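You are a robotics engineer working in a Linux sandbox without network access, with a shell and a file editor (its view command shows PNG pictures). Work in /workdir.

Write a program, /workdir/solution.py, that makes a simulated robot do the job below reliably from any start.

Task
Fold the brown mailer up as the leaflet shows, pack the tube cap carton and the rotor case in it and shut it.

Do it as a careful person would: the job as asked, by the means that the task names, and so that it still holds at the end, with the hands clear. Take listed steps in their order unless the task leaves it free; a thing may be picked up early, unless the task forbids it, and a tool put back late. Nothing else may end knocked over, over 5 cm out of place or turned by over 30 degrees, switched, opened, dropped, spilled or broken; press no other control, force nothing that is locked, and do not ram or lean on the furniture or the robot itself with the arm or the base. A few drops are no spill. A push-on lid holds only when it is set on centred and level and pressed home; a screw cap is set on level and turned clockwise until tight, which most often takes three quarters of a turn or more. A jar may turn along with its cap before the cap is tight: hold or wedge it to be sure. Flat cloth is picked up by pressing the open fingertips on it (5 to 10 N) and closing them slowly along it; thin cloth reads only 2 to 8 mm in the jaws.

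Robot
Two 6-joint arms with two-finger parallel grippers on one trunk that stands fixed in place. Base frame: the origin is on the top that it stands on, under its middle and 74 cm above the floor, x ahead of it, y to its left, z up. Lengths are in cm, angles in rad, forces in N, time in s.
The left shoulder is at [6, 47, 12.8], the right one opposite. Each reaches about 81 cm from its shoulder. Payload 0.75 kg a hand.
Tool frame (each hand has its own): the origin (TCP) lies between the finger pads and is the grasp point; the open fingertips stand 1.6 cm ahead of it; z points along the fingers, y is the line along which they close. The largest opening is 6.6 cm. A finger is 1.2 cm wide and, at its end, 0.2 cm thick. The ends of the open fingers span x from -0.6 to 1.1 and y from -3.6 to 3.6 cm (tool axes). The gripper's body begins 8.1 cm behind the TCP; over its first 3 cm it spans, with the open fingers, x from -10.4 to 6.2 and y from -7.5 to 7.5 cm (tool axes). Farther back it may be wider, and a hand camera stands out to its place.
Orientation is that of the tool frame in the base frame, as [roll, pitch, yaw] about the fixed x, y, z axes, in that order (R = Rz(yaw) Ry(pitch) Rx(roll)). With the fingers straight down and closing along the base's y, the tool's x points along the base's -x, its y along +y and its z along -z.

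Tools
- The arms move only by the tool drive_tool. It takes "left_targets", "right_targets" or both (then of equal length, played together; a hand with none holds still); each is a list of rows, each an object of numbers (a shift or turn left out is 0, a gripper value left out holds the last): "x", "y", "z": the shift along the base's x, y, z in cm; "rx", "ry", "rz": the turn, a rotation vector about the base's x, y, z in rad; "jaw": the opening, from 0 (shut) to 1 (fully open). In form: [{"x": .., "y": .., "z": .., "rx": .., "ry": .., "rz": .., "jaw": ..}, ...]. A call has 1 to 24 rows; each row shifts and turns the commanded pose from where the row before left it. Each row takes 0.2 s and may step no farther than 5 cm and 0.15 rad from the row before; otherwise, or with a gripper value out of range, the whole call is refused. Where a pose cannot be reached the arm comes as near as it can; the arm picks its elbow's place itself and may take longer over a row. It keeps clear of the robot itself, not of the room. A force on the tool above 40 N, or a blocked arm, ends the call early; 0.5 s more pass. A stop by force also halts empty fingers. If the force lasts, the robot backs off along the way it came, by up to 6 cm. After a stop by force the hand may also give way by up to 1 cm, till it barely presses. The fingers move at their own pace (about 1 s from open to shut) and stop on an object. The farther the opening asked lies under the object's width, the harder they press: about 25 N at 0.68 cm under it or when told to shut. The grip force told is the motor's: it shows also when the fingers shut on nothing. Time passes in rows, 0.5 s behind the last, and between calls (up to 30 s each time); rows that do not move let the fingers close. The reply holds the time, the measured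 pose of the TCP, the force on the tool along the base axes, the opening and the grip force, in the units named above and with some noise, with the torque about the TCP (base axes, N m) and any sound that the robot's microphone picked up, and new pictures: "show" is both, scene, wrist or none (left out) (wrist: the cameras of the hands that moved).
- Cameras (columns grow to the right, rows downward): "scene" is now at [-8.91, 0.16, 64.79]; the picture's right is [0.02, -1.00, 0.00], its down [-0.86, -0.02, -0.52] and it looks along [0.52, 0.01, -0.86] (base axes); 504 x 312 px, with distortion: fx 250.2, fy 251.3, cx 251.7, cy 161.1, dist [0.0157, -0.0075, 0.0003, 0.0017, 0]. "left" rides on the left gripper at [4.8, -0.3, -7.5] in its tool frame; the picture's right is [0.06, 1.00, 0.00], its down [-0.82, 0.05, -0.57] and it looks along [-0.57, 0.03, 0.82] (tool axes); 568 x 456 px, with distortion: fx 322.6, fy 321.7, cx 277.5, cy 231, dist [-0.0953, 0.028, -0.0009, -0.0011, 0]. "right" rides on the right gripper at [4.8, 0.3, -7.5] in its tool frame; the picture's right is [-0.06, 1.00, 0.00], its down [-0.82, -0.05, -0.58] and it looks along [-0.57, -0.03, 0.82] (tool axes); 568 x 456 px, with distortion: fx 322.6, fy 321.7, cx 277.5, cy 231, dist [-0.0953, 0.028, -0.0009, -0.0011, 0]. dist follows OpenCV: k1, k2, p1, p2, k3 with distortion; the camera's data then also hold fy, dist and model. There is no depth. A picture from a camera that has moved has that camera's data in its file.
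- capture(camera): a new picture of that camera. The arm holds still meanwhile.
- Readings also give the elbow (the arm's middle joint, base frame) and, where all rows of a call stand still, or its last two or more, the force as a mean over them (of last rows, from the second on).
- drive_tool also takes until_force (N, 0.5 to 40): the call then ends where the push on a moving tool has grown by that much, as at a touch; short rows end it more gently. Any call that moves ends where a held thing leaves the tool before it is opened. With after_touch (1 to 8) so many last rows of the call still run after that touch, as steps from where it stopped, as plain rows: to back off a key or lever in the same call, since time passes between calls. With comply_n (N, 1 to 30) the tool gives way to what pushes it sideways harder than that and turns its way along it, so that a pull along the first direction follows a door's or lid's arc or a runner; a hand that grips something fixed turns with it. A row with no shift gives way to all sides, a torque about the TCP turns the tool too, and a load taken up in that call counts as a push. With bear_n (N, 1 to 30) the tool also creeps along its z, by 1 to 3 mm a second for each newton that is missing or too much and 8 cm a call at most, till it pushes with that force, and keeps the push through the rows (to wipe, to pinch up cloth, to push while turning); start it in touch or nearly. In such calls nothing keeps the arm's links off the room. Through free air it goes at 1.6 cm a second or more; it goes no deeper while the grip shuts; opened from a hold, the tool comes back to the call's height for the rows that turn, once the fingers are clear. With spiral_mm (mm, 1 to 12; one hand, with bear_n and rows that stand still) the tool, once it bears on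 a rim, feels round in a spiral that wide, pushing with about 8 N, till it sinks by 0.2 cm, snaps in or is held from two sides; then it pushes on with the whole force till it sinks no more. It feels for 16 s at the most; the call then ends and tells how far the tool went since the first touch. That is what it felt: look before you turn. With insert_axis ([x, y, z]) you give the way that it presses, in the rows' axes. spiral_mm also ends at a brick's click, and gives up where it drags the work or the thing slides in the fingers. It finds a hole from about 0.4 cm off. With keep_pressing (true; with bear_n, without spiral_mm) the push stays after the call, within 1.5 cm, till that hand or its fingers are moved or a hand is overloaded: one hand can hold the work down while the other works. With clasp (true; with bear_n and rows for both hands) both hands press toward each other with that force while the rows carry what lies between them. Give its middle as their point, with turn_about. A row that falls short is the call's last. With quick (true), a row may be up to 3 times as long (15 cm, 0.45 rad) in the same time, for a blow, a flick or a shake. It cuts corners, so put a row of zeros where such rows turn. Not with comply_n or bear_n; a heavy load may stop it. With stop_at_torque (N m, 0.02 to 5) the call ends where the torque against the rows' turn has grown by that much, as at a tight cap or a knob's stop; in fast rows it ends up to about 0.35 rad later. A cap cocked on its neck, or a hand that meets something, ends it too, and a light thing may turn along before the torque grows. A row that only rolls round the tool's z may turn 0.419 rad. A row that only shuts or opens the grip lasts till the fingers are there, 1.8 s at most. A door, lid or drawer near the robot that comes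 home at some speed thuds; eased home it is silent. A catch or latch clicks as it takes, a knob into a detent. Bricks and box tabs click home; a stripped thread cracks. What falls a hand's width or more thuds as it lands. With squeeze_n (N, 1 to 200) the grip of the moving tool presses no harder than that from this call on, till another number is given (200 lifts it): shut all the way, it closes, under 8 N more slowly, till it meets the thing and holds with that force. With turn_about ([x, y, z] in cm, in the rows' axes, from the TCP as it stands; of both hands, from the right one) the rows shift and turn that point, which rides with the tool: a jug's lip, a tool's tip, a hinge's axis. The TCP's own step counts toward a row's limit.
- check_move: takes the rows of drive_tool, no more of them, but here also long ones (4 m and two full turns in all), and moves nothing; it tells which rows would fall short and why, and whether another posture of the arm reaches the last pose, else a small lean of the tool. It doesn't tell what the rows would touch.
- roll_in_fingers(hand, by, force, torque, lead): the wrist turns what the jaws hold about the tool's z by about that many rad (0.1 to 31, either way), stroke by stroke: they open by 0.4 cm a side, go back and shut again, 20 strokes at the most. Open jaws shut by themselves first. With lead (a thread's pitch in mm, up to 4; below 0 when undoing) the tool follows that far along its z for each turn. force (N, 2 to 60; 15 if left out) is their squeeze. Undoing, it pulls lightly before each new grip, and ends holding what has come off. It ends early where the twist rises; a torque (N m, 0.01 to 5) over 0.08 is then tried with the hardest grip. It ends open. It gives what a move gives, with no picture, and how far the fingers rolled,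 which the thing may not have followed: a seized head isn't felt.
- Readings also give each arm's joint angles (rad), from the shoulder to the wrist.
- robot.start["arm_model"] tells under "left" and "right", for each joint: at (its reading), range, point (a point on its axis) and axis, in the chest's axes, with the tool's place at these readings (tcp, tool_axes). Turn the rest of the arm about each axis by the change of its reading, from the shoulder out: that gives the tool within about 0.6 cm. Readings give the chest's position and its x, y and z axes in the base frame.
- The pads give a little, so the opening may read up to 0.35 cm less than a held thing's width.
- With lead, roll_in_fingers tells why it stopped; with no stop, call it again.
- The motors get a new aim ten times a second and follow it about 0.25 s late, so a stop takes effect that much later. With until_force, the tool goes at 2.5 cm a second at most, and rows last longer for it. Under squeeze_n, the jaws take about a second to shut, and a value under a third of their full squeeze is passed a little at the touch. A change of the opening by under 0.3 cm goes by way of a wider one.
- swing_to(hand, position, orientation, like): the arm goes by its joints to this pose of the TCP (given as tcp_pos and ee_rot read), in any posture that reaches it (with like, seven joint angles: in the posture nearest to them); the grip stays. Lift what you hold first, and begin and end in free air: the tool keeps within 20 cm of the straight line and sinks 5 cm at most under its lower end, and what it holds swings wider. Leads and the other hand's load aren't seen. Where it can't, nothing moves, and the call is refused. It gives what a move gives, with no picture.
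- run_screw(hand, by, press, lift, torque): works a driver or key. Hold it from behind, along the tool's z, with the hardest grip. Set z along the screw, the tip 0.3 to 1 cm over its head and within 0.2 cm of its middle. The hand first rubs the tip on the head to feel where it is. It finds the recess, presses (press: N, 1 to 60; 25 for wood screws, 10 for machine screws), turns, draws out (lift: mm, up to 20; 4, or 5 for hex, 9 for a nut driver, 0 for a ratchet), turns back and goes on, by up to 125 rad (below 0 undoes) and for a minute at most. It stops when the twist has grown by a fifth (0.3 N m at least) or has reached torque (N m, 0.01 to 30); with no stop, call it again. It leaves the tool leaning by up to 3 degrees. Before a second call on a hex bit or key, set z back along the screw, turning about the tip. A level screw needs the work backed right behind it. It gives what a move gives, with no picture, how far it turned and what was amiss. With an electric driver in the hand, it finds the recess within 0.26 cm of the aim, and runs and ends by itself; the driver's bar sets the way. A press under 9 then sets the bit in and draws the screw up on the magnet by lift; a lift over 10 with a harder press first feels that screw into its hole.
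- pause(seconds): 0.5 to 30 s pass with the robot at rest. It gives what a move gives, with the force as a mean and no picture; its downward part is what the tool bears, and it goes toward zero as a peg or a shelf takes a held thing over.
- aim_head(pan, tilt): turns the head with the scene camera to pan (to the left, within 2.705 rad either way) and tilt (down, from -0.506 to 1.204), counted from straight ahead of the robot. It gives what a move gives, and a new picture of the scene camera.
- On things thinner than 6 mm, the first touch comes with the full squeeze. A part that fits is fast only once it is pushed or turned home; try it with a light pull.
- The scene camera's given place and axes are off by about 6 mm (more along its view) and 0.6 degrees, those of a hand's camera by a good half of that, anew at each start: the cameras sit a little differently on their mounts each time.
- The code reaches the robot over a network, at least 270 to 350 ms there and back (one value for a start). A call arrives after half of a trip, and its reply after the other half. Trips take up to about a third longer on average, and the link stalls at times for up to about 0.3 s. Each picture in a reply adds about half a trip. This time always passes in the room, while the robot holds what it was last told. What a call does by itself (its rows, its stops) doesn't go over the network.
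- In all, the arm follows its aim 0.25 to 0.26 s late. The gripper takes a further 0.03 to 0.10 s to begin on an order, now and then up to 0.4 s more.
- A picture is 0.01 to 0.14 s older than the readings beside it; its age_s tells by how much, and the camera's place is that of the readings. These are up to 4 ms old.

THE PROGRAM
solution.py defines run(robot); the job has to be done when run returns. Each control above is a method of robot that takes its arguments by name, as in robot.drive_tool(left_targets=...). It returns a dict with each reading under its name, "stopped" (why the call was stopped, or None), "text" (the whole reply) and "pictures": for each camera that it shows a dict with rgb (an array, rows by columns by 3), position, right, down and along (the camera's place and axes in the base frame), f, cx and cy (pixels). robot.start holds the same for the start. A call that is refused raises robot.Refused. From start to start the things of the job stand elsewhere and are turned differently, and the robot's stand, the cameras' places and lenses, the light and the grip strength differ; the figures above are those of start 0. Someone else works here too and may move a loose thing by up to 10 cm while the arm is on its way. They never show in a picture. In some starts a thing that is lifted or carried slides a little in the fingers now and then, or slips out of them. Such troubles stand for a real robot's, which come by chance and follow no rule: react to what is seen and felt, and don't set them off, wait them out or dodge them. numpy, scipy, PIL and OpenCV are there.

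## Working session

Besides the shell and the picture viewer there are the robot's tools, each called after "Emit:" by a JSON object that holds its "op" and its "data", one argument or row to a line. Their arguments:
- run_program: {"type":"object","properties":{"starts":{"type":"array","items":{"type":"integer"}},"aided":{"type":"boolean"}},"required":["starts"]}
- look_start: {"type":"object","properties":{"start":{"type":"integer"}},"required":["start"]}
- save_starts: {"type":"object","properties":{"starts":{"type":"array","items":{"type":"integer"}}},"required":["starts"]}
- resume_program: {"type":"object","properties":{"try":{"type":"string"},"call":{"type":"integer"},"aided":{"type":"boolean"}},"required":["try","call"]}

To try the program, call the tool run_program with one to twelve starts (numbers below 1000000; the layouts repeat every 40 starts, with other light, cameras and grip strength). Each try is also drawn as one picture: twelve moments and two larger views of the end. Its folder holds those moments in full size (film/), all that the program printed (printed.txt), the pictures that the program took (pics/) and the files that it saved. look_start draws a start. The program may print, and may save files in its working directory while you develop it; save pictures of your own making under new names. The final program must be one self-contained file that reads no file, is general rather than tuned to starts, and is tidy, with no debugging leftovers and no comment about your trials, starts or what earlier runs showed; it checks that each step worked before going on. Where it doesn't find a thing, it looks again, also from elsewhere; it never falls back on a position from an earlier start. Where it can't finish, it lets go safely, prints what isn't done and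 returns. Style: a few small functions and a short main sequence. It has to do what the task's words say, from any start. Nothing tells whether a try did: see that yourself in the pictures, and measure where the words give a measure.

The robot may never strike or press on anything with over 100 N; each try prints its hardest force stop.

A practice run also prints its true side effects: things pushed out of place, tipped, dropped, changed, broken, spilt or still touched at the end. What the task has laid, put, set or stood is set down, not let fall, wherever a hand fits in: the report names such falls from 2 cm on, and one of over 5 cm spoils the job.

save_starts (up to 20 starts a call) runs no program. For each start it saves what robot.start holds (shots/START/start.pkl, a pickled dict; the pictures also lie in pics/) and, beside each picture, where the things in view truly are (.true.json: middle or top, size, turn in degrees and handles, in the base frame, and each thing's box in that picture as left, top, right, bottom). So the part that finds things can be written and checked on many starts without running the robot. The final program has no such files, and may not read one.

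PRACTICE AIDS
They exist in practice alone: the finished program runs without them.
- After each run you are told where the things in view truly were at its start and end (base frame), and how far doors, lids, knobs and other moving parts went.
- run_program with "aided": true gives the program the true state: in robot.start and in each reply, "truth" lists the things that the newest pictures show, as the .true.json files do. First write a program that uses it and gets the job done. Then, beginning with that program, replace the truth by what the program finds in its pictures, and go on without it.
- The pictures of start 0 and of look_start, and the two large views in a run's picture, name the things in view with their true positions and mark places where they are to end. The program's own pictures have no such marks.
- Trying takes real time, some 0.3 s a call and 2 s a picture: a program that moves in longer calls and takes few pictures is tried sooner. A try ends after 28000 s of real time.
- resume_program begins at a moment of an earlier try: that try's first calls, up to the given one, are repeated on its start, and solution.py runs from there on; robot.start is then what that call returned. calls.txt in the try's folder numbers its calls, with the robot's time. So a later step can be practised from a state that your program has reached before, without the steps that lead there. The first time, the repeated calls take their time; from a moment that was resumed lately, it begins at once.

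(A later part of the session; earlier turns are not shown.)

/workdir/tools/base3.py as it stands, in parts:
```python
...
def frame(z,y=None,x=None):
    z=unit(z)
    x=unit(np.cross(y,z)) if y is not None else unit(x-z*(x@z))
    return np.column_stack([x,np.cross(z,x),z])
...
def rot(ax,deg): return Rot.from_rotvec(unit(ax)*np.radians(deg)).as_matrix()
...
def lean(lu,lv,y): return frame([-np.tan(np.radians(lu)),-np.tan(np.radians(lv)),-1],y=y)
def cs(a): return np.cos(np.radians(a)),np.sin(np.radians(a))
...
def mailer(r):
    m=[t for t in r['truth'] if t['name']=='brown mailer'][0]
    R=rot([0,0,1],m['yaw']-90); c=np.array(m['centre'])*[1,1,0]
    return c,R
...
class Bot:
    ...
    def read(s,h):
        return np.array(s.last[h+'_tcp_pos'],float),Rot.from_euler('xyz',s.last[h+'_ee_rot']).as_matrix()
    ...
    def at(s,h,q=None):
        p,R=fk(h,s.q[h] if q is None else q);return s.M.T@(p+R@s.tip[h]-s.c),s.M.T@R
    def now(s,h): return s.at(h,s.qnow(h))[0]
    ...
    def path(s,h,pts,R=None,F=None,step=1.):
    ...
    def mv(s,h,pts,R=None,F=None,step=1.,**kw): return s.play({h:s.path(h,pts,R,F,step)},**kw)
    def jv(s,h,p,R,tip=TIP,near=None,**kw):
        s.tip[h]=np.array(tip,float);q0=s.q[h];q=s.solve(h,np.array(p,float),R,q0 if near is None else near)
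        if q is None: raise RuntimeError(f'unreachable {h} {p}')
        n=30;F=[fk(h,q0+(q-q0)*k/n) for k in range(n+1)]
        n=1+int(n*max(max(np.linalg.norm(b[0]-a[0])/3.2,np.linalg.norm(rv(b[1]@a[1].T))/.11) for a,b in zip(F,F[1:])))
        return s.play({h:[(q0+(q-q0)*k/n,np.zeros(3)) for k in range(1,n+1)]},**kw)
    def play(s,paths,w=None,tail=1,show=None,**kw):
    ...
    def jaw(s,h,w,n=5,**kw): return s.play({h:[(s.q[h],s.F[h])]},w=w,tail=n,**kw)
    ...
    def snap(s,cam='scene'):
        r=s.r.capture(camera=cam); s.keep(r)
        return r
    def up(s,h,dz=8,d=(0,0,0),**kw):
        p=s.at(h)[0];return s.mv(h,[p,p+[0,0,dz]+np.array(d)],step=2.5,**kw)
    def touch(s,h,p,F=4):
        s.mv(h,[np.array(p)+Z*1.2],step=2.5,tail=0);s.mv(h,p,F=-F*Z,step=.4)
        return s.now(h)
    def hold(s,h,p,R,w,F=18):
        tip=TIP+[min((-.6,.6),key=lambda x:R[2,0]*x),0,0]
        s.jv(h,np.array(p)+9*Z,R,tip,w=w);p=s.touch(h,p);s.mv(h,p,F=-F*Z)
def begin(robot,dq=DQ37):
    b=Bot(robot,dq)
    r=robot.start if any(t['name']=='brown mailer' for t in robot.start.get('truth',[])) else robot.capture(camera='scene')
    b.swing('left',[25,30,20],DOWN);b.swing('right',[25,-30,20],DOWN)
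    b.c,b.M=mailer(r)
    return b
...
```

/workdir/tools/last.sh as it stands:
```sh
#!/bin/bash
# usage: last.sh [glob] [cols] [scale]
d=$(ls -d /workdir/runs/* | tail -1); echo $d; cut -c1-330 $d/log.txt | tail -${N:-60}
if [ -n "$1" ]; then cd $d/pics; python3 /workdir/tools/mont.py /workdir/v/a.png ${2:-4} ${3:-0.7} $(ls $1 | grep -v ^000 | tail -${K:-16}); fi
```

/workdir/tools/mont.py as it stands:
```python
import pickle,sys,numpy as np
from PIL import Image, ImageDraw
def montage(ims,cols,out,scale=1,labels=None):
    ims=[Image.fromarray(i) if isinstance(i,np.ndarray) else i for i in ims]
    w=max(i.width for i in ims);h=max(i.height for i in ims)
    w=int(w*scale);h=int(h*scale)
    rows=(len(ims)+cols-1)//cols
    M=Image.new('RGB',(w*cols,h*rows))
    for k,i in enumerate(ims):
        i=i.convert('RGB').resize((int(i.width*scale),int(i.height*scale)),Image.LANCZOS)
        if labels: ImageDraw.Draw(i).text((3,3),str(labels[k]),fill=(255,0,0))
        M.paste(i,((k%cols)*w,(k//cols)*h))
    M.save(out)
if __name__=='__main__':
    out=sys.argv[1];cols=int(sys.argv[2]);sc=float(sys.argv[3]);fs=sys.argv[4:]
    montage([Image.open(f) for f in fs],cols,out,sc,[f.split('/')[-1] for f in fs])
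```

Emit:
{"op": "run_program", "data": {
  "starts": [37],
  "aided": true
}}

```text
start 37: the program ran to its end; ended at 87 s after 28 calls; force stops 0; side effects: mailer is still touched; picture: runs/019_start37/film.png
truly, at the start (base frame, cm): brown mailer middle [22.7, 2.4, 0.2], turned 95.0 degrees; tube cap carton middle [18.8, 30.3, 0.9], turned 23.0 degrees; brown mailer inside top [22.3, 2.3, 0.3], turned 95.0 degrees; rotor case middle [18.2, -29.6, 0.9], turned 30.0 degrees; brown mailer left wall top middle [24.0, -12.2, 0.2], turned to -0.0 degrees (shut 90.0, open 0.0); brown mailer left outer wall middle [23.7, -8.9, 0.2], turned to -0.0 degrees (shut 90.0, open 0.0); brown mailer left inner wall middle [24.3, -15.3, 0.2], turned to -0.0 degrees (shut 90.0, open 0.0); brown mailer left front ear middle [31.6, -7.1, 0.2], turned to -0.0 degrees (shut 90.0, open 0.0); brown mailer left back ear middle [15.7, -8.6, 0.2], turned to 0.0 degrees (shut 90.0, open 0.0); brown mailer front wall middle [30.7, 3.1, 0.2], turned to 0.0 degrees (shut 90.0, open 0.0); brown mailer right front ear middle [29.7, 13.3, 0.2], turned to -0.0 degrees (shut 90.0, open 0.0); brown mailer back wall middle [14.6, 1.6, 0.2], turned to -0.0 degrees (shut 90.0, open 0.0); brown mailer right outer wall middle [21.7, 13.6, 0.2], turned to -0.0 degrees (shut 90.0, open 0.0); brown mailer right wall top middle [21.4, 16.9, 0.2], turned to -0.0 degrees (shut 90.0, open 0.0); brown mailer right inner wall middle [21.1, 20.1, 0.2], turned to -0.0 degrees (shut 90.0, open 0.0); brown mailer left lid wing middle [7.6, -8.4, 0.2], turned to 0.0 degrees (shut 90.0, open 0.0)
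truly, at the end (base frame, cm): brown mailer middle [22.5, 2.4, 0.2], turned 94.0 degrees; tube cap carton middle [18.8, 30.3, 0.9], turned 23.0 degrees; brown mailer inside top [22.1, 2.3, 0.3], turned 94.0 degrees; rotor case middle [18.2, -29.6, 0.9], turned 30.0 degrees; brown mailer back wall middle [14.4, 1.8, 0.2], turned to 0.0 degrees (shut 90.0, open 0.0); brown mailer front wall middle [30.5, 3.0, 0.2], turned to 0.4 degrees (shut 90.0, open 0.0); brown mailer left front ear middle [31.1, -7.3, 0.2], turned to 0.0 degrees (shut 90.0, open 0.0); brown mailer left outer wall middle [23.3, -8.9, 0.2], turned to 0.0 degrees (shut 90.0, open 0.0); brown mailer right outer wall middle [21.7, 13.6, 0.2], turned to 0.1 degrees (shut 90.0, open 0.0); brown mailer right back ear middle [13.8, 12.0, 0.2], turned to 0.0 degrees (shut 90.0, open 0.0); brown mailer left wall top middle [23.5, -12.2, 0.2], turned to -0.0 degrees (shut 90.0, open 0.0); brown mailer left back ear middle [15.3, -8.4, 0.2], turned to 0.0 degrees (shut 90.0, open 0.0); brown mailer right front ear middle [29.7, 13.2, 0.2], turned to -0.0 degrees (shut 90.0, open 0.0); brown mailer right wall top middle [21.4, 16.9, 0.2], turned to -0.0 degrees (shut 90.0, open 0.0); brown mailer lid middle [6.5, 1.2, 0.2], turned to -0.0 degrees (shut 90.0, open 0.0); brown mailer left inner wall middle [23.7, -15.4, 0.2], turned to -0.0 degrees (shut 90.0, open 0.0)
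truly, parts that move: brown mailer left wall top turns from 90 (shut) to 0 (open) degrees: -0 at the start, -0 to -0 on the way, -0 at the end; brown mailer left outer wall turns from 90 (shut) to 0 (open) degrees: -0 at the start, -0 to 0.1 on the way, 0 at the end; brown mailer left inner wall turns from 90 (shut) to 0 (open) degrees: -0 at the start, -0 to -0 on the way, -0 at the end; brown mailer left front ear turns from 90 (shut) to 0 (open) degrees: -0 at the start, -0 to -0 on the way, 0 at the end; brown mailer left back ear turns from 90 (shut) to 0 (open) degrees: 0 at the start, 0 to 0 on the way, 0 at the end; brown mailer front wall turns from 90 (shut) to 0 (open) degrees: 0 at the start, 0 to 5.5 on the way, 0.4 at the end; brown mailer right front ear turns from 90 (shut) to 0 (open) degrees: -0 at the start, -0 to -0 on the way, -0 at the end; brown mailer back wall turns from 90 (shut) to 0 (open) degrees: -0 at the start, -0 to -0 on the way, 0 at the end
```

```bash
cd /workdir && K=16 tools/last.sh '*right.png' 6 0.5
```

```text
/workdir/runs/019_start37
8 l to [-1.5 -0.   9.3] err [-0.08  0.07 -0.23] push [-0.8  2.5  3.7] w 3.3 
10 l to [-1.5  0.   1.5] err [-0.19  0.04  0.06] push [ 0.4  1.1 -0.2] w 3.3 
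12 l to [-1.5  0.   0.3] err [-0.16 -0.01  0.28] push [ 1.1 -7.6 -7. ] w 3.3 
14 l to [-1.66 -0.01  0.58] err [-0.04  0.17 -0.03] push [ -0.   -2.8 -19. ] w 3.3 
18 r to [12. -5.  6.] err [-0.13 -0.09  0.04] push [ 0.  -0.3 -2. ] w 4.42 
19 r to [11.6 -5.   1.2] err [-0.    0.05  0.07] push [ 0.2  0.2 -0.1] w 4.42 
21 r to [11.6 -5.   0. ] err [-0.14 -0.03 -0.1 ] push [ 0.1 -0.5 -3.1] w 4.38 
22 r to [11.  -5.  -0.1] err [ 0.   -0.12  0.02] push [-1.3  0.7 -1.6] w 4.42 
24 r to [11.  -5.  -0.1] err [-0.16 -0.3   0.05] push [-3.8 -0.2 -3.6] w 4.48 
  TRUTH#1 base [22.6, 2.4, 0.2] yaw 95.0 tilt 0  
26 r to [10.76 -5.    0.88] err [-0.1  -0.45 -0.39] push [-2.2  1.9  1.1] w 4.45 
  TRUTH#2 base [22.5, 2.3, 0.2] yaw 94.0 tilt 0  fw=6
28 r to [10.5  -5.    1.84] err [-1.13  0.42 -0.3 ] push [ 0.1 -0.2  1.4] w 4.42 
  TRUTH#3 base [22.5, 2.3, 0.2] yaw 94.0 tilt 0  
30 r to [10.08 -5.    2.74] err [-1.22 -0.04 -0.62] push [0.1 0.  0.1] w 4.42 
  TRUTH#4 base [22.5, 2.3, 0.2] yaw 94.0 tilt 0  
32 r to [ 9.51 -5.    3.55] err [-1.11  0.18 -0.74] push [0.8 0.2 2.9] w 4.42 
  TRUTH#5 base [22.5, 2.3, 0.2] yaw 94.0 tilt 0  
34 r to [ 8.81 -5.    4.25] err [-0.92  0.1  -0.8 ] push [ 0.9 -0.1  2.6] w 4.42 
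  TRUTH#6 base [22.5, 2.3, 0.2] yaw 94.0 tilt 0  
36 r to [10.11 -5.    4.85] err [-0.05  0.06 -0.02] push [ 0.1 -0.4  0.1] w 4.42 
  TRUTH#7 base [22.5, 2.3, 0.2] yaw 94.0 tilt 0  
38 r to [11.44 -5.    1.58] err [-0.04 -0.01  0.  ] push [0.3 0.3 0.1] w 4.42 
41 r to [ 6.8  -5.    4.41] err [-0.02  0.04 -0.05] push [-0.1 -0.3  0.5] w 4.42 
  TRUTH#8 base [22.5, 2.3, 0.2] yaw 94.0 tilt 0  
43 r to [ 9.32 -5.    2.3 ] err [-0.08  0.03  0.13] push [ 0.5  0.5 -0.8] w 4.42 
  TRUTH#9 base [22.5, 2.3, 0.2] yaw 94.0 tilt 0  
45 r to [ 5.16 -5.    4.7 ] err [-0.02  0.04 -0.08] push [-0.1 -0.2  1. ] w 4.42 
  TRUTH#10 base [22.5, 2.3, 0.2] yaw 94.0 tilt 0  
47 r to [ 8.25 -5.    3.57] err [-0.09 -0.02  0.03] push [ 0.3  0.  -0.7] w 4.42 
  TRUTH#11 base [22.5, 2.3, 0.2] yaw 94.0 tilt 0  
50 r to [ 4.33 -5.    4.62] err [-0.12  0.07 -0.06] push [0.6 0.7 1.7] w 4.42 
  TRUTH#12 base [22.5, 2.3, 0.2] yaw 94.0 tilt 0  
52 r to [ 7.56 -5.    4.05] err [-0.06 -0.    0.03] push [ 0.  -0.5 -1.1] w 4.42 
  TRUTH#13 base [22.5, 2.3, 0.2] yaw 94.0 tilt 0  
54 r to [ 3.52 -5.    4.41] err [-0.07  0.07 -0.09] push [0.3 0.2 1.7] w 4.42 
  TRUTH#14 base [22.5, 2.3, 0.2] yaw 94.0 tilt 0  
56 r to [ 6.8  -5.    4.41] err [-0.05 -0.04  0.02] push [ 0.3  0.1 -0.6] w 4.42 
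  TRUTH#15 base [22.5, 2.4, 0.2] yaw 94.0 tilt 0  
  TRUTH#16 base [22.5, 2.4, 0.2] yaw 94.0 tilt 0  
```

View /workdir/v/a.png

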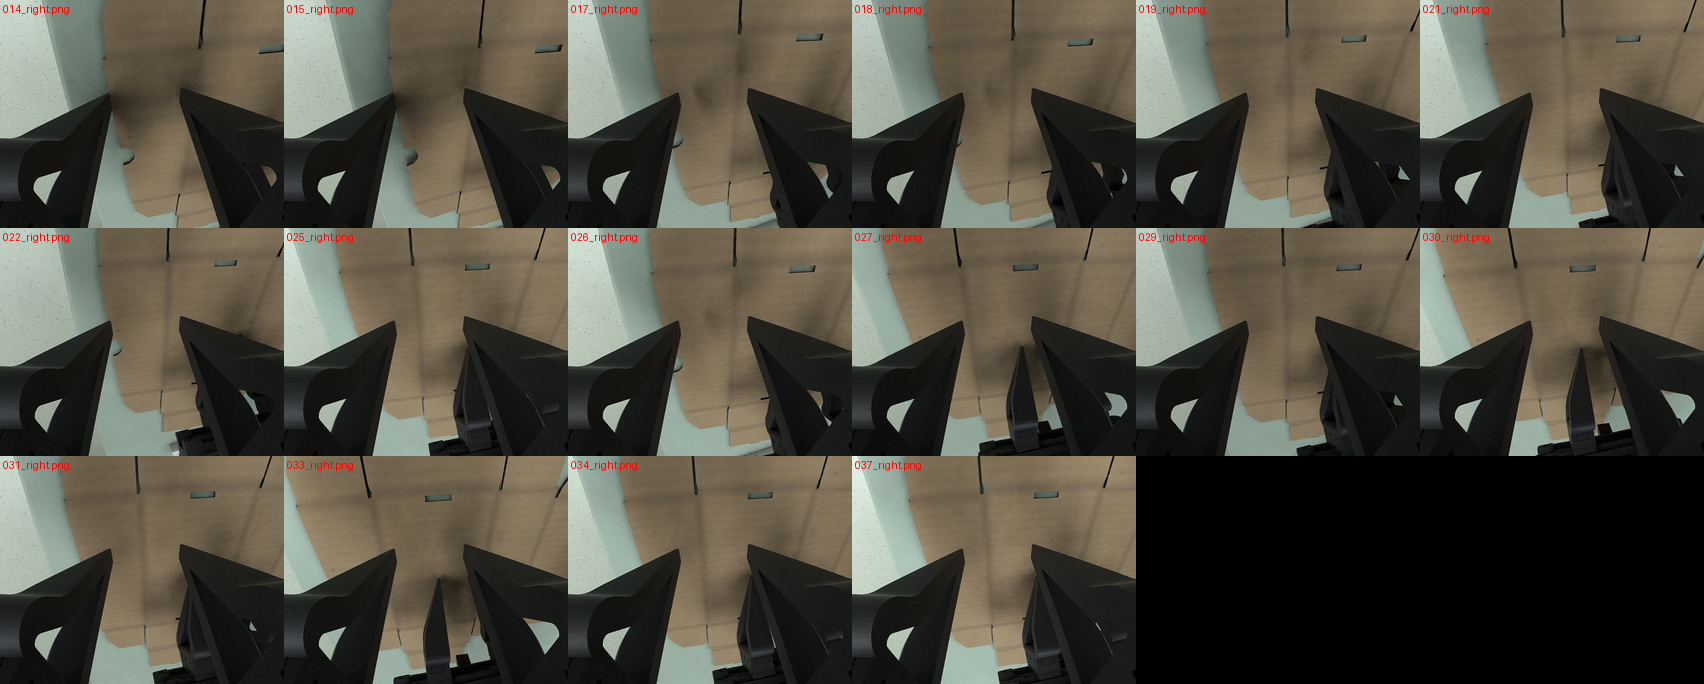

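```bash
cd /workdir && cat >> tools/base3.py <<'E'
OTHER={'left':'right','right':'left'}
def push(b,h,pts,F,R=None,step=.5,press=25,**kw):
    P=b.path(h,pts,R,F,step);o=OTHER[h]
    return b.play({h:P,o:[(b.q[o],np.array([-f[0],-f[1],-press])) for q,f in P]},**kw)
E
cat tools/base3.py - > solution.py <<'E'
def run(robot):
    b=begin(robot)
    b.hold('left',[-1.5,-2,.3],lean(0,40,U),3.3,25)
    R=lean(8,0,-U);v=-3.5;h='right';N=13
    b.jv(h,[12,v,6],R,[0,-2.2,1.6],w=4.4)
    p=b.touch(h,[11.6,v,0],3);z0=p[2]
    b.mv(h,[11,v,z0],F=[-2.5,0,-1],step=.3,tail=0)
    push(b,h,[11,v,z0],[-N,0,0],show='wrist')
    r0=b.now(h)[0]-5.16
    arc=lambda a,r=r0:np.array([5.16+r*cs(a)[0],v,z0+r*cs(a)[1]])
    f=lambda a:-N*np.array([cs(a)[0],0,cs(a)[1]])
    for a in (10,20,30,40,50):
        A=range(a-8,a+1,2);push(b,h,[arc(k) for k in A],[f(k) for k in A],show='wrist')
    push(b,h,[arc(50),arc(45,7)],np.zeros(3),show='wrist')
    b.mv(h,[arc(30,7),arc(15,6.5)])
    for a in (70,90,100,110):
        b.mv(h,[arc(k,4.8) for k in range(a-(50 if a==70 else 30),a+1,10)],show='wrist')
        b.mv(h,[arc(k,4.8) for k in (a-10,a-20,a-30,a-40)],show='wrist')
    robot.pause(seconds=30);b.snap(h)
E
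```

```text
(no output)
```

Emit:
{"op": "run_program", "data": {
  "starts": [37],
  "aided": true
}}

```text
start 37: the program ran to its end; ended at 90 s after 28 calls; force stops 0; side effects: mailer is still touched; picture: runs/020_start37/film.png
truly, at the start (base frame, cm): brown mailer middle [22.7, 2.4, 0.2], turned 95.0 degrees; tube cap carton middle [18.8, 30.3, 0.9], turned 23.0 degrees; brown mailer inside top [22.3, 2.3, 0.3], turned 95.0 degrees; rotor case middle [18.2, -29.6, 0.9], turned 30.0 degrees; brown mailer left wall top middle [24.0, -12.2, 0.2], turned to -0.0 degrees (shut 90.0, open 0.0); brown mailer left outer wall middle [23.7, -8.9, 0.2], turned to -0.0 degrees (shut 90.0, open 0.0); brown mailer left inner wall middle [24.3, -15.3, 0.2], turned to -0.0 degrees (shut 90.0, open 0.0); brown mailer left front ear middle [31.6, -7.1, 0.2], turned to -0.0 degrees (shut 90.0, open 0.0); brown mailer left back ear middle [15.7, -8.6, 0.2], turned to 0.0 degrees (shut 90.0, open 0.0); brown mailer front wall middle [30.7, 3.1, 0.2], turned to 0.0 degrees (shut 90.0, open 0.0); brown mailer right front ear middle [29.7, 13.3, 0.2], turned to -0.0 degrees (shut 90.0, open 0.0); brown mailer back wall middle [14.6, 1.6, 0.2], turned to -0.0 degrees (shut 90.0, open 0.0); brown mailer right outer wall middle [21.7, 13.6, 0.2], turned to -0.0 degrees (shut 90.0, open 0.0); brown mailer right wall top middle [21.4, 16.9, 0.2], turned to -0.0 degrees (shut 90.0, open 0.0); brown mailer right inner wall middle [21.1, 20.1, 0.2], turned to -0.0 degrees (shut 90.0, open 0.0); brown mailer left lid wing middle [7.6, -8.4, 0.2], turned to 0.0 degrees (shut 90.0, open 0.0)
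truly, at the end (base frame, cm): brown mailer middle [22.7, 2.4, 0.2], turned 92.0 degrees; tube cap carton middle [18.8, 30.3, 0.9], turned 23.0 degrees; brown mailer inside top [22.3, 2.4, 0.3], turned 92.0 degrees; rotor case middle [18.2, -29.6, 0.9], turned 30.0 degrees; brown mailer front wall middle [30.8, 2.7, 0.2], turned to 0.2 degrees (shut 90.0, open 0.0); brown mailer back wall middle [14.6, 2.2, 0.2], turned to 0.0 degrees (shut 90.0, open 0.0); brown mailer left front ear middle [31.0, -7.5, 0.2], turned to 0.1 degrees (shut 90.0, open 0.0); brown mailer left outer wall middle [23.1, -8.9, 0.2], turned to 0.1 degrees (shut 90.0, open 0.0); brown mailer left back ear middle [15.1, -8.1, 0.2], turned to 0.1 degrees (shut 90.0, open 0.0); brown mailer right outer wall middle [22.3, 13.7, 0.2], turned to 0.0 degrees (shut 90.0, open 0.0); brown mailer left wall top middle [23.2, -12.1, 0.2], turned to -0.0 degrees (shut 90.0, open 0.0); brown mailer right back ear middle [14.4, 12.4, 0.2], turned to 0.2 degrees (shut 90.0, open 0.0); brown mailer right front ear middle [30.3, 12.9, 0.2], turned to 0.2 degrees (shut 90.0, open 0.0); brown mailer lid middle [6.7, 1.9, 0.2], turned to -0.0 degrees (shut 90.0, open 0.0); brown mailer right wall top middle [22.2, 17.0, 0.2], turned to -0.0 degrees (shut 90.0, open 0.0); brown mailer left inner wall middle [23.3, -15.3, 0.2], turned to -0.0 degrees (shut 90.0, open 0.0)
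truly, parts that move: brown mailer left wall top turns from 90 (shut) to 0 (open) degrees: -0 at the start, -0 to -0 on the way, -0 at the end; brown mailer left outer wall turns from 90 (shut) to 0 (open) degrees: -0 at the start, -0 to 0.3 on the way, 0.1 at the end; brown mailer left inner wall turns from 90 (shut) to 0 (open) degrees: -0 at the start, -0 to -0 on the way, -0 at the end; brown mailer left front ear turns from 90 (shut) to 0 (open) degrees: -0 at the start, -0 to 0.1 on the way, 0.1 at the end; brown mailer left back ear turns from 90 (shut) to 0 (open) degrees: 0 at the start, 0 to 0.1 on the way, 0.1 at the end; brown mailer front wall turns from 90 (shut) to 0 (open) degrees: 0 at the start, 0 to 14.2 on the way, 0.2 at the end; brown mailer right front ear turns from 90 (shut) to 0 (open) degrees: -0 at the start, -0 to 0.2 on the way, 0.2 at the end; brown mailer back wall turns from 90 (shut) to 0 (open) degrees: -0 at the start, -0 to 0.2 on the way, 0 at the end
```

```bash
cd /workdir && K=16 tools/last.sh '*right.png' 6 0.5
```

```text
/workdir/runs/020_start37
8 l to [-1.5 -2.   9.3] err [-0.03 -0.15 -0.06] push [-0.4  3.   3.6] w 3.3 
10 l to [-1.5 -2.   1.5] err [-0.19  0.1   0.05] push [ 0.  -7.   0.1] w 3.3 
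12 l to [-1.5 -2.   0.3] err [-0.19 -0.08  0.25] push [ 0.8  8.9 -7.8] w 3.3 
14 l to [-1.69 -2.08  0.55] err [-0.03  0.18 -0.01] push [ -0.1  -5.2 -26.7] w 3.3 
18 r to [12.  -3.5  6. ] err [-0.15  0.01  0.09] push [-0.3 -1.1 -2.8] w 4.42 
19 r to [11.6 -3.5  1.2] err [-0.01  0.08  0.05] push [-0.  -0.6 -0.5] w 4.42 
21 r to [11.6 -3.5  0. ] err [-0.11 -0.03 -0.12] push [ 0.3 -0.1 -2.5] w 4.32 
22 r to [11.   -3.5  -0.12] err [ 0.01 -0.12  0.06] push [-2.3 -0.6 -3.2] w 4.42 
24 r to [11.   -3.5  -0.12] err [-0.32 -0.67  0.09] push [-8.5  1.1 -8.4] w 4.58 
24 l to [-1.69 -2.08  0.55] err [-0.1   0.04  0.04] push [  9.6   4.8 -14.7] w 3.42 
  TRUTH#1 base [22.6, 2.0, 0.2] yaw 94.0 tilt 0  
26 r to [10.59 -3.5   0.83] err [-0.14 -1.01 -0.45] push [-7.6  2.6 -6.1] w 4.54 
26 l to [-1.69 -2.08  0.55] err [-0.23 -0.02  0.02] push [ 10.   11.2 -13.5] w 3.42 
  TRUTH#2 base [22.5, 1.9, 0.2] yaw 93.0 tilt 0  fw=4
29 r to [10.34 -3.5   1.76] err [ 0.   -1.11 -0.8 ] push [-7.   2.5 -5.9] w 4.54 
29 l to [-1.69 -2.08  0.55] err [-0.27 -0.04  0.02] push [  9.6  18.6 -13. ] w 3.42 
  TRUTH#3 base [22.5, 1.9, 0.2] yaw 92.0 tilt 0  fw=10
31 r to [ 9.94 -3.5   2.63] err [ 0.09 -1.44 -1.16] push [-7.   2.  -7.8] w 4.54 
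31 l to [-1.69 -2.08  0.55] err [-0.42 -0.11  0.05] push [  9.2  33.3 -11.9] w 3.42 
  TRUTH#4 base [22.3, 1.7, 0.2] yaw 91.0 tilt 0  fw=14
34 r to [ 9.39 -3.5   3.42] err [-2.89  0.16 -1.36] push [ 1.  -0.1 -1.3] w 4.42 
34 l to [-1.69 -2.08  0.55] err [-0.4  -0.07  0.02] push [  8.6  23.2 -14.1] w 3.36 
  TRUTH#5 base [22.3, 1.8, 0.2] yaw 91.0 tilt 0  
36 r to [ 8.71 -3.5   4.1 ] err [-2.21 -0.1  -1.88] push [1.5 1.3 2.9] w 4.42 
36 l to [-1.69 -2.08  0.55] err [-0.39 -0.07  0.02] push [  7.   19.  -14.3] w 3.36 
  TRUTH#6 base [22.4, 1.8, 0.2] yaw 91.0 tilt 0  
39 r to [10.11 -3.5   4.82] err [-1.49  0.21 -2.04] push [ 1.  -0.4 14.7] w 4.42 
39 l to [-1.69 -2.08  0.55] err [0.36 0.43 0.05] push [ -0.8 -21.9 -33.3] w 3.33 
  TRUTH#7 base [22.8, 2.2, 0.2] yaw 91.0 tilt 0  
41 r to [11.44 -3.5   1.56] err [ 0.22 -0.21  0.04] push [-0.2  1.  -0.3] w 4.42 
43 r to [ 6.8  -3.5   4.39] err [ 1.04 -1.16 -1.38] push [-2.2  1.7  9.4] w 4.42 
  TRUTH#8 base [22.8, 2.3, 0.2] yaw 92.0 tilt 0  
45 r to [ 9.32 -3.5   2.28] err [ 0.12 -0.15  0.07] push [-0.2  0.4 -1.1] w 4.42 
  TRUTH#9 base [22.8, 2.3, 0.2] yaw 92.0 tilt 0  
48 r to [ 5.16 -3.5   4.68] err [ 1.64 -1.42 -1.65] push [-3.   3.  13.4] w 4.42 
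  TRUTH#10 base [22.7, 2.3, 0.2] yaw 91.0 tilt 0  
50 r to [ 8.25 -3.5   3.55] err [-0.29 -0.23 -0.68] push [-0.2  0.6  4.8] w 4.42 
  TRUTH#11 base [22.7, 2.2, 0.2] yaw 91.0 tilt 0  
52 r to [ 4.33 -3.5   4.6 ] err [ 1.64 -1.46 -1.57] push [-3.9  2.1 11.4] w 4.42 
  TRUTH#12 base [22.6, 2.2, 0.2] yaw 91.0 tilt 0  
54 r to [ 7.56 -3.5   4.03] err [-0.52 -0.38 -1.08] push [-1.3 -0.9  5.7] w 4.42 
  TRUTH#13 base [22.6, 2.3, 0.2] yaw 92.0 tilt 0  
56 r to [ 3.52 -3.5   4.39] err [ 1.68 -1.45 -1.32] push [-4.1  1.6  8.4] w 4.42 
  TRUTH#14 base [22.5, 2.3, 0.2] yaw 91.0 tilt 0  
58 r to [ 6.8  -3.5   4.39] err [-0.48 -0.55 -1.39] push [-1.4 -0.9  7.9] w 4.42 
  TRUTH#15 base [22.6, 2.4, 0.2] yaw 92.0 tilt 0  
  TRUTH#16 base [22.7, 2.4, 0.2] yaw 92.0 tilt 0  
```

```bash
cd /workdir && cat >> tools/base3.py <<'E'
def clamp(b,h,e,n,amax=60,N=12,P=22,flip=1,w=6.6,show=None):
    """e: edge point, n: outward normal. inner finger presses, outer finger lifts the edge"""
    ax=np.cross(n,Z);R0=frame(-Z,y=-n*flip);tip=np.array([0,flip*w/2,1.6])
    Rk=lambda a:rot(ax,a)@R0
    p=e-n*(w-.3)+.3*Z
    b.jv(h,p+5*Z,Rk(-4),tip,w=w)
    b.mv(h,p+Z,step=2,tail=0);b.mv(h,p,F=-6*Z,step=.4,show=show);p=b.now(h)
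    b.mv(h,p,Rk(-3),F=-P*Z,tail=0)
    b.jaw(h,0,squeeze_n=N,show=show)
    p=p+n*.0;b.tip[h]=np.array([0,flip*b.last[h+'_grip_width']/2,1.6]);p=b.at(h)[0]*Z+b.now(h)*[1,1,0]
    a0=-3
    for a in range(10,amax+1,10):
        A=np.linspace(a0,a,4)[1:];a0=a
        b.mv(h,[p]*3,[Rk(k) for k in A],F=-P*Z,show=show)
    b.jaw(h,6.6,squeeze_n=200)
    b.mv(h,[p,p-2*b.at(h)[1][:,2]+2*Z],show=show)
E
cat tools/base3.py - > solution.py <<'E'
def run(robot):
    b=begin(robot)
    clamp(b,'right',np.array([11,-3.,0]),U,show='wrist')
    b.up('right',5,show='both')
E
```

```text
(no output)
```

Emit:
{"op": "run_program", "data": {
  "starts": [37],
  "aided": true
}}

```text
start 37: the program ran to its end; ended at 37 s after 16 calls; force stops 1, the hardest at 48 N; side effects: none; picture: runs/021_start37/film.png
truly, at the start (base frame, cm): brown mailer middle [22.7, 2.4, 0.2], turned 95.0 degrees; tube cap carton middle [18.8, 30.3, 0.9], turned 23.0 degrees; brown mailer inside top [22.3, 2.3, 0.3], turned 95.0 degrees; rotor case middle [18.2, -29.6, 0.9], turned 30.0 degrees; brown mailer left wall top middle [24.0, -12.2, 0.2], turned to -0.0 degrees (shut 90.0, open 0.0); brown mailer left outer wall middle [23.7, -8.9, 0.2], turned to -0.0 degrees (shut 90.0, open 0.0); brown mailer left inner wall middle [24.3, -15.3, 0.2], turned to -0.0 degrees (shut 90.0, open 0.0); brown mailer left front ear middle [31.6, -7.1, 0.2], turned to -0.0 degrees (shut 90.0, open 0.0); brown mailer left back ear middle [15.7, -8.6, 0.2], turned to 0.0 degrees (shut 90.0, open 0.0); brown mailer front wall middle [30.7, 3.1, 0.2], turned to 0.0 degrees (shut 90.0, open 0.0); brown mailer right front ear middle [29.7, 13.3, 0.2], turned to -0.0 degrees (shut 90.0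, open 0.0); brown mailer back wall middle [14.6, 1.6, 0.2], turned to -0.0 degrees (shut 90.0, open 0.0); brown mailer right outer wall middle [21.7, 13.6, 0.2], turned to -0.0 degrees (shut 90.0, open 0.0); brown mailer right wall top middle [21.4, 16.9, 0.2], turned to -0.0 degrees (shut 90.0, open 0.0); brown mailer right inner wall middle [21.1, 20.1, 0.2], turned to -0.0 degrees (shut 90.0, open 0.0); brown mailer left lid wing middle [7.6, -8.4, 0.2], turned to 0.0 degrees (shut 90.0, open 0.0)
truly, at the end (base frame, cm): brown mailer middle [23.9, 2.0, 0.2], turned 94.0 degrees; tube cap carton middle [18.8, 30.3, 0.9], turned 23.0 degrees; brown mailer inside top [23.5, 2.0, 0.3], turned 94.0 degrees; rotor case middle [18.2, -29.6, 0.9], turned 30.0 degrees; brown mailer front wall middle [31.9, 2.6, 0.2], turned to 0.1 degrees (shut 90.0, open 0.0); brown mailer left outer wall middle [24.8, -9.3, 0.2], turned to 0.2 degrees (shut 90.0, open 0.0); brown mailer left front ear middle [32.6, -7.6, 0.2], turned to 0.1 degrees (shut 90.0, open 0.0); brown mailer back wall middle [15.8, 1.4, 0.2], turned to -0.0 degrees (shut 90.0, open 0.0); brown mailer left wall top middle [25.0, -12.5, 0.2], turned to 0.0 degrees (shut 90.0, open 0.0); brown mailer right outer wall middle [23.0, 13.3, 0.2], turned to 0.0 degrees (shut 90.0, open 0.0); brown mailer right front ear middle [31.0, 12.8, 0.2], turned to 0.0 degrees (shut 90.0, open 0.0); brown mailer right back ear middle [15.1, 11.6, 0.2], turned to 0.1 degrees (shut 90.0, open 0.0); brown mailer left inner wall middle [25.3, -15.7, 0.2], turned to -0.0 degrees (shut 90.0, open 0.0); brown mailer right wall top middle [22.7, 16.5, 0.2], turned to -0.0 degrees (shut 90.0, open 0.0); brown mailer right inner wall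 middle [22.5, 19.7, 0.2], turned to 0.0 degrees (shut 90.0, open 0.0); brown mailer lid middle [7.9, 0.7, 0.2], turned to 0.0 degrees (shut 90.0, open 0.0)
truly, parts that move: brown mailer left wall top turns from 90 (shut) to 0 (open) degrees: -0 at the start, -0 to -0 on the way, 0 at the end; brown mailer left outer wall turns from 90 (shut) to 0 (open) degrees: -0 at the start, -0 to 0.3 on the way, 0.2 at the end; brown mailer left inner wall turns from 90 (shut) to 0 (open) degrees: -0 at the start, -0 to -0 on the way, -0 at the end; brown mailer left front ear turns from 90 (shut) to 0 (open) degrees: -0 at the start, -0 to 0.1 on the way, 0.1 at the end; brown mailer left back ear turns from 90 (shut) to 0 (open) degrees: 0 at the start, 0 to 0.1 on the way, 0.1 at the end; brown mailer front wall turns from 90 (shut) to 0 (open) degrees: 0 at the start, 0 to 13.4 on the way, 0.1 at the end; brown mailer right front ear turns from 90 (shut) to 0 (open) degrees: -0 at the start, -0 to -0 on the way, 0 at the end; brown mailer back wall turns from 90 (shut) to 0 (open) degrees: -0 at the start, -0 to -0 on the way, -0 at the end
```

```bash
cd /workdir && K=16 tools/last.sh '*.png' 6 0.5
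```

```text
/workdir/runs/021_start37
8 r to [ 4.7 -3.   5.3] err [0.01 0.15 0.05] push [0.4 0.  0.9] w 6.59 
9 r to [ 4.7 -3.   1.3] err [-0.05  0.14  0.19] push [ 1.2  0.9 -0.1] w 6.59 
11 r to [ 4.7 -3.   0.3] err [-0.08 -0.03  0.04] push [ 0.6  1.  -5.2] w 6.53 
  TRUTH#1 base [22.7, 2.4, 0.2] yaw 95.0 tilt 0  
13 r to [ 4.62 -3.03  0.34] err [ 0.01 -0.   -0.16] push [ -1.2  -0.6 -19.2] w 6.59 
20 r to [ 4.62 -3.03  0.34] err [-0.11 -0.   -0.15] push [ -1.9  -1.5 -19.5] w 6.34 
  TRUTH#2 base [22.7, 2.4, 0.2] yaw 95.0 tilt 0  
21 r to [ 4.64 -3.04  0.33] err [-0.02 -0.03 -0.11] push [ -0.2  -0.9 -21.6] w 6.3 
  TRUTH#3 base [22.7, 2.3, 0.2] yaw 95.0 tilt 0  fw=13
23 r to [ 4.64 -3.04  0.33] err [-1.1  -0.12 -0.44] push [  3.5  -1.6 -23.6] w 4.03 
  TRUTH#4 base [22.7, 2.3, 0.2] yaw 95.0 tilt 0  
25 r to [ 4.64 -3.04  0.33] err [-1.82 -0.19 -1.23] push [  7.3  -0.5 -19. ] w 1.02 
  TRUTH#5 base [23.2, 2.3, 0.2] yaw 95.0 tilt 0  
27 r to [ 4.64 -3.04  0.33] err [-1.42 -0.63 -1.93] push [ 3.8  0.1 -8.7] w 0.0 
  TRUTH#6 base [23.9, 2.0, 0.2] yaw 94.0 tilt 0  
29 r to [ 4.64 -3.04  0.33] err [-1.12 -0.64 -2.34] push [ 0.3  0.1 -4.1] w 0.0 
  TRUTH#7 base [23.9, 2.0, 0.2] yaw 94.0 tilt 0  
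30 r to [ 4.64 -3.04  0.33] err [-0.8  -0.6  -1.76] push [-1.7  1.4 -0.8] w 0.0 
  TRUTH#8 base [23.9, 2.0, 0.2] yaw 94.0 tilt 0  
32 r to [ 4.64 -3.04  0.33] err [ 0.1  -0.55 -0.46] push [0. 0. 0.] w 5.02 stopped in row 1 (right hand): the force on the tool passed its limit at 48 N (the readings are from after the stop); the commanded pose is now the measured one
34 r to [ 2.94 -3.01  3.4 ] err [0.11 0.29 0.75] push [ 1.4  0.8 -3.2] w 5.06 
  TRUTH#9 base [23.9, 2.0, 0.2] yaw 94.0 tilt 0  
36 r to [ 2.94 -3.01  8.4 ] err [0.14 0.62 0.98] push [ 0.7 -0.3 -2.2] w 5.06 
  TRUTH#10 base [23.9, 2.0, 0.2] yaw 94.0 tilt 0  
```

View /workdir/v/a.png

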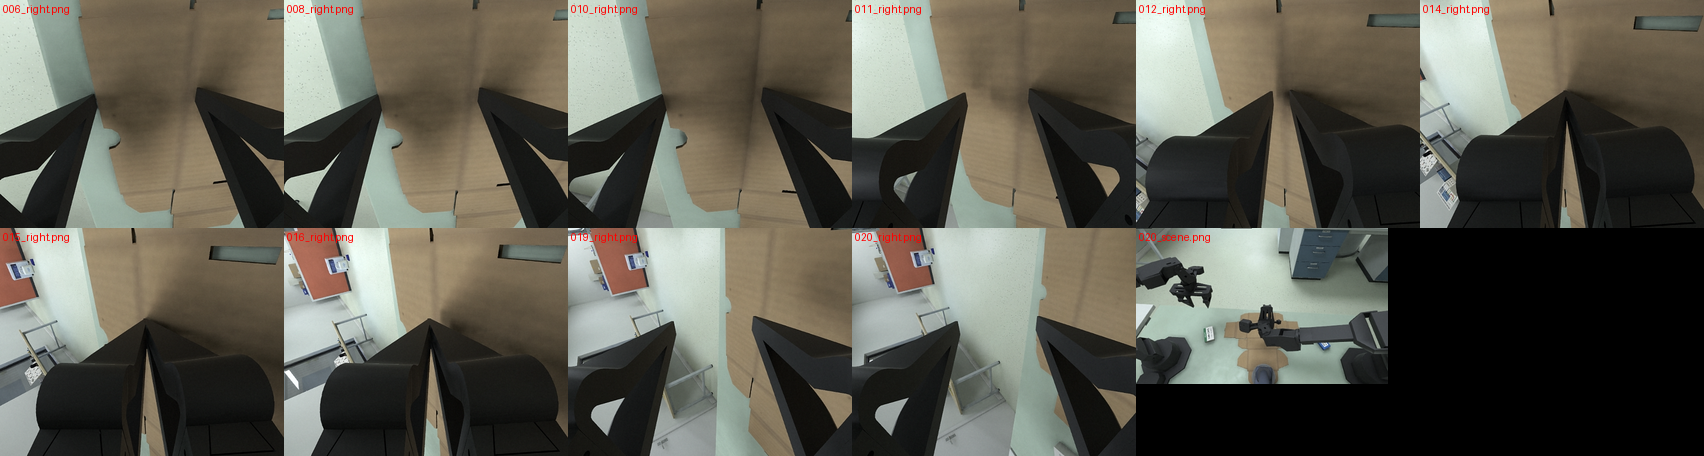

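```bash
cd /workdir && python3 - <<'E'
s=open('tools/base3.py').read()
s=s.replace("""        b.mv(h,[p]*3,[Rk(k) for k in A],F=-P*Z,show=show)
    b.jaw(h,6.6,squeeze_n=200)
    b.mv(h,[p,p-2*b.at(h)[1][:,2]+2*Z],show=show)
""","""        b.mv(h,[p]*3,[Rk(k) for k in A],F=-P*Z,show=show)
        if b.last[h+'_grip_width']<4: break
    b.mv(h,p,F=-3*Z,w=6.6,squeeze_n=200)
    b.mv(h,[p,p-2*b.at(h)[1][:,2]+2*Z],show=show)
""").replace("w=6.6,show=None):","w=6.6,show=None,gap=.3):").replace("(w-.3)","(w-gap)")
open('tools/base3.py','w').write(s)
E
cat tools/base3.py - > solution.py <<'E'
def run(robot):
    b=begin(robot)
    clamp(b,'right',np.array([11,-3.,0]),U,50,N=24,P=25,show='wrist')
    b.up('right',8,show='both');b.c,b.M=mailer(b.last)
    clamp(b,'right',np.array([2.5,-20.5,0]),-V,40,N=24,P=25,show='wrist',flip=-1)
    b.up('right',8,show='both')
E
```

```text
(no output)
```

Emit:
{"op": "run_program", "data": {
  "starts": [37],
  "aided": true
}}

```text
start 37: the program ran to its end; ended at 57 s after 24 calls; force stops 1, the hardest at 46 N; side effects: none; picture: runs/022_start37/film.png
truly, at the start (base frame, cm): brown mailer middle [22.7, 2.4, 0.2], turned 95.0 degrees; tube cap carton middle [18.8, 30.3, 0.9], turned 23.0 degrees; brown mailer inside top [22.3, 2.3, 0.3], turned 95.0 degrees; rotor case middle [18.2, -29.6, 0.9], turned 30.0 degrees; brown mailer left wall top middle [24.0, -12.2, 0.2], turned to -0.0 degrees (shut 90.0, open 0.0); brown mailer left outer wall middle [23.7, -8.9, 0.2], turned to -0.0 degrees (shut 90.0, open 0.0); brown mailer left inner wall middle [24.3, -15.3, 0.2], turned to -0.0 degrees (shut 90.0, open 0.0); brown mailer left front ear middle [31.6, -7.1, 0.2], turned to -0.0 degrees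 (shut 90.0, open 0.0); brown mailer left back ear middle [15.7, -8.6, 0.2], turned to 0.0 degrees (shut 90.0, open 0.0); brown mailer front wall middle [30.7, 3.1, 0.2], turned to 0.0 degrees (shut 90.0, open 0.0); brown mailer right front ear middle [29.7, 13.3, 0.2], turned to -0.0 degrees (shut 90.0, open 0.0); brown mailer back wall middle [14.6, 1.6, 0.2], turned to -0.0 degrees (shut 90.0, open 0.0); brown mailer right outer wall middle [21.7, 13.6, 0.2], turned to -0.0 degrees (shut 90.0, open 0.0); brown mailer right wall top middle [21.4, 16.9, 0.2], turned to -0.0 degrees (shut 90.0, open 0.0); brown mailer right inner wall middle [21.1, 20.1, 0.2], turned to -0.0 degrees (shut 90.0, open 0.0); brown mailer left lid wing middle [7.6, -8.4, 0.2], turned to 0.0 degrees (shut 90.0, open 0.0)
truly, at the end (base frame, cm): brown mailer middle [22.7, 4.2, 0.2], turned 93.0 degrees; tube cap carton middle [18.8, 30.3, 0.9], turned 23.0 degrees; brown mailer inside top [22.3, 4.2, 0.3], turned 93.0 degrees; rotor case middle [18.2, -29.6, 0.9], turned 30.0 degrees; brown mailer left inner wall middle [23.5, -13.5, 0.2], turned to 0.0 degrees (shut 90.0, open 0.0); brown mailer left wall top middle [23.3, -10.3, 0.2], turned to -0.0 degrees (shut 90.0, open 0.0); brown mailer left outer wall middle [23.2, -7.0, 0.2], turned to -0.0 degrees (shut 90.0, open 0.0); brown mailer left front ear middle [30.9, -5.6, 1.2], turned to 0.0 degrees (shut 90.0, open 0.0); brown mailer left back ear middle [15.2, -6.3, 0.2], turned to 0.0 degrees (shut 90.0, open 0.0); brown mailer right inner wall middle [21.9, 22.0, 0.2], turned to 0.0 degrees (shut 90.0, open 0.0); brown mailer right wall top middle [22.0, 18.8, 0.2], turned to 0.0 degrees (shut 90.0, open 0.0); brown mailer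 right outer wall middle [22.2, 15.5, 0.2], turned to -0.0 degrees (shut 90.0, open 0.0); brown mailer right front ear middle [30.0, 14.8, 1.2], turned to 0.2 degrees (shut 90.0, open 0.0); brown mailer front wall middle [30.5, 4.6, 1.2], turned to 20.8 degrees (shut 90.0, open 0.0); brown mailer left lid wing middle [7.0, -5.8, 0.2], turned to 0.1 degrees (shut 90.0, open 0.0); brown mailer back wall middle [14.6, 3.9, 0.2], turned to -0.0 degrees (shut 90.0, open 0.0)
truly, parts that move: brown mailer left wall top turns from 90 (shut) to 0 (open) degrees: -0 at the start, -0.1 to -0 on the way, -0 at the end; brown mailer left outer wall turns from 90 (shut) to 0 (open) degrees: -0 at the start, -0 to 0.9 on the way, -0 at the end; brown mailer left inner wall turns from 90 (shut) to 0 (open) degrees: -0 at the start, -0.1 to 0.2 on the way, 0 at the end; brown mailer left front ear turns from 90 (shut) to 0 (open) degrees: -0 at the start, -0 to -0 on the way, 0 at the end; brown mailer left back ear turns from 90 (shut) to 0 (open) degrees: 0 at the start, 0 to 0 on the way, 0 at the end; brown mailer front wall turns from 90 (shut) to 0 (open) degrees: 0 at the start, 0 to 49.6 on the way, 20.8 at the end; brown mailer right front ear turns from 90 (shut) to 0 (open) degrees: -0 at the start, -0 to 0.2 on the way, 0.2 at the end; brown mailer back wall turns from 90 (shut) to 0 (open) degrees: -0 at the start, -0 to -0 on the way, -0 at the end
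```

```bash
cd /workdir && K=18 tools/last.sh '*right.png' 6 0.5
```

```text
/workdir/runs/022_start37
8 r to [ 4.7 -3.   5.3] err [0.07 0.13 0.02] push [-0.1 -0.3  0.7] w 6.59 
9 r to [ 4.7 -3.   1.3] err [-0.02  0.07  0.23] push [ 0.5  0.6 -1.3] w 6.59 
11 r to [ 4.7 -3.   0.3] err [-0.11  0.02  0.03] push [ 0.1  0.1 -5.2] w 6.53 
  TRUTH#1 base [22.7, 2.4, 0.2] yaw 95.0 tilt 0  
13 r to [ 4.59 -2.98  0.33] err [ 0.03 -0.05 -0.15] push [ -2.7  -1.8 -23.2] w 6.59 
20 r to [ 4.59 -2.98  0.33] err [ 0.03 -0.12 -0.18] push [ -1.7  -0.2 -21.8] w 5.7 
  TRUTH#2 base [22.5, 2.3, 0.2] yaw 95.0 tilt 0  
22 r to [ 5.07 -3.1   0.3 ] err [-0.07 -0.07 -0.1 ] push [  0.4  -0.8 -24.9] w 5.66 
  TRUTH#3 base [22.5, 2.3, 0.2] yaw 95.0 tilt 0  fw=12 low=1
24 r to [ 5.07 -3.1   0.3 ] err [-0.19 -0.2  -0.07] push [  2.   -0.6 -21.4] w 5.63 
  TRUTH#4 base [22.4, 2.2, 0.2] yaw 94.0 tilt 0  fw=21 low=1
25 r to [ 5.07 -3.1   0.3 ] err [-0.26 -0.19 -0.03] push [  2.    0.4 -19. ] w 5.63 
  TRUTH#5 base [22.4, 2.2, 0.2] yaw 94.0 tilt 0  fw=31 low=1
27 r to [ 5.07 -3.1   0.3 ] err [-0.28 -0.18 -0.02] push [  1.1   0.6 -16.2] w 5.6 
  TRUTH#6 base [22.4, 2.2, 0.2] yaw 94.0 tilt 0  fw=40 low=1
29 r to [ 5.07 -3.1   0.3 ] err [-0.35 -0.17 -0.01] push [  0.4   1.7 -12.5] w 5.6 
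  TRUTH#7 base [22.4, 2.2, 0.2] yaw 94.0 tilt 0  fw=50 low=1
30 r to [ 5.07 -3.1   0.3 ] err [-0.05 -0.22  0.26] push [0. 0. 0.] w 5.95 stopped in row 2 (right hand): the force on the tool passed its limit at 46 N (the readings are from after the stop); the commanded pose is now the measured one
32 r to [ 3.58 -3.11  3.64] err [0.22 0.46 0.79] push [ 0.6  1.1 -1.1] w 5.95 
  TRUTH#8 base [22.4, 2.2, 0.2] yaw 94.0 tilt 0  fw=21 low=1
34 r to [ 3.58 -3.11 11.64] err [0.02 0.66 0.79] push [ 1.2  0.  -1.1] w 5.95 
  TRUTH#9 base [22.4, 2.2, 0.2] yaw 94.0 tilt 0  fw=21 low=1
40 r to [  2.5 -14.2   5.3] err [0.11 0.43 0.8 ] push [ 5.5  4.8 -5.1] w 6.59 
41 r to [  2.5 -14.2   1.3] err [0.09 0.4  0.96] push [  6.1   5.9 -11.7] w 6.59 
43 r to [  2.5 -14.2   0.3] err [-0.24 -0.14  0.32] push [  6.6   5.9 -14.6] w 6.59 
  TRUTH#10 base [22.4, 2.2, 0.2] yaw 94.0 tilt 0  fw=21 low=1
45 r to [  2.26 -14.34   0.62] err [-0.47 -0.94 -0.3 ] push [  6.    8.1 -27.3] w 6.59 
49 r to [  2.26 -14.34   0.62] err [-0.69 -0.96 -0.34] push [  6.9   8.4 -25.9] w 0.0 
  TRUTH#11 base [22.7, 0.9, 0.2] yaw 93.0 tilt 0  fw=21
51 r to [  1.57 -18.6    0.45] err [-0.23 -0.19 -0.22] push [  3.7   1.9 -17.9] w 0.0 
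  TRUTH#12 base [22.7, 0.7, 0.2] yaw 92.0 tilt 0  fw=21
53 r to [  1.57 -18.6    0.45] err [-0.03  0.16  0.45] push [ 5.1  4.3 -2.7] w 6.59 
55 r to [  1.57 -18.25   4.42] err [-0.    0.36  0.77] push [ 4.1  3.2 -4.2] w 6.59 
  TRUTH#13 base [22.7, 4.2, 0.2] yaw 93.0 tilt 0  fw=21
57 r to [  1.57 -18.25  12.42] err [-0.11  0.56  0.67] push [5.5 4.6 3.9] w 6.59 
  TRUTH#14 base [22.7, 4.2, 0.2] yaw 93.0 tilt 0  fw=21
```

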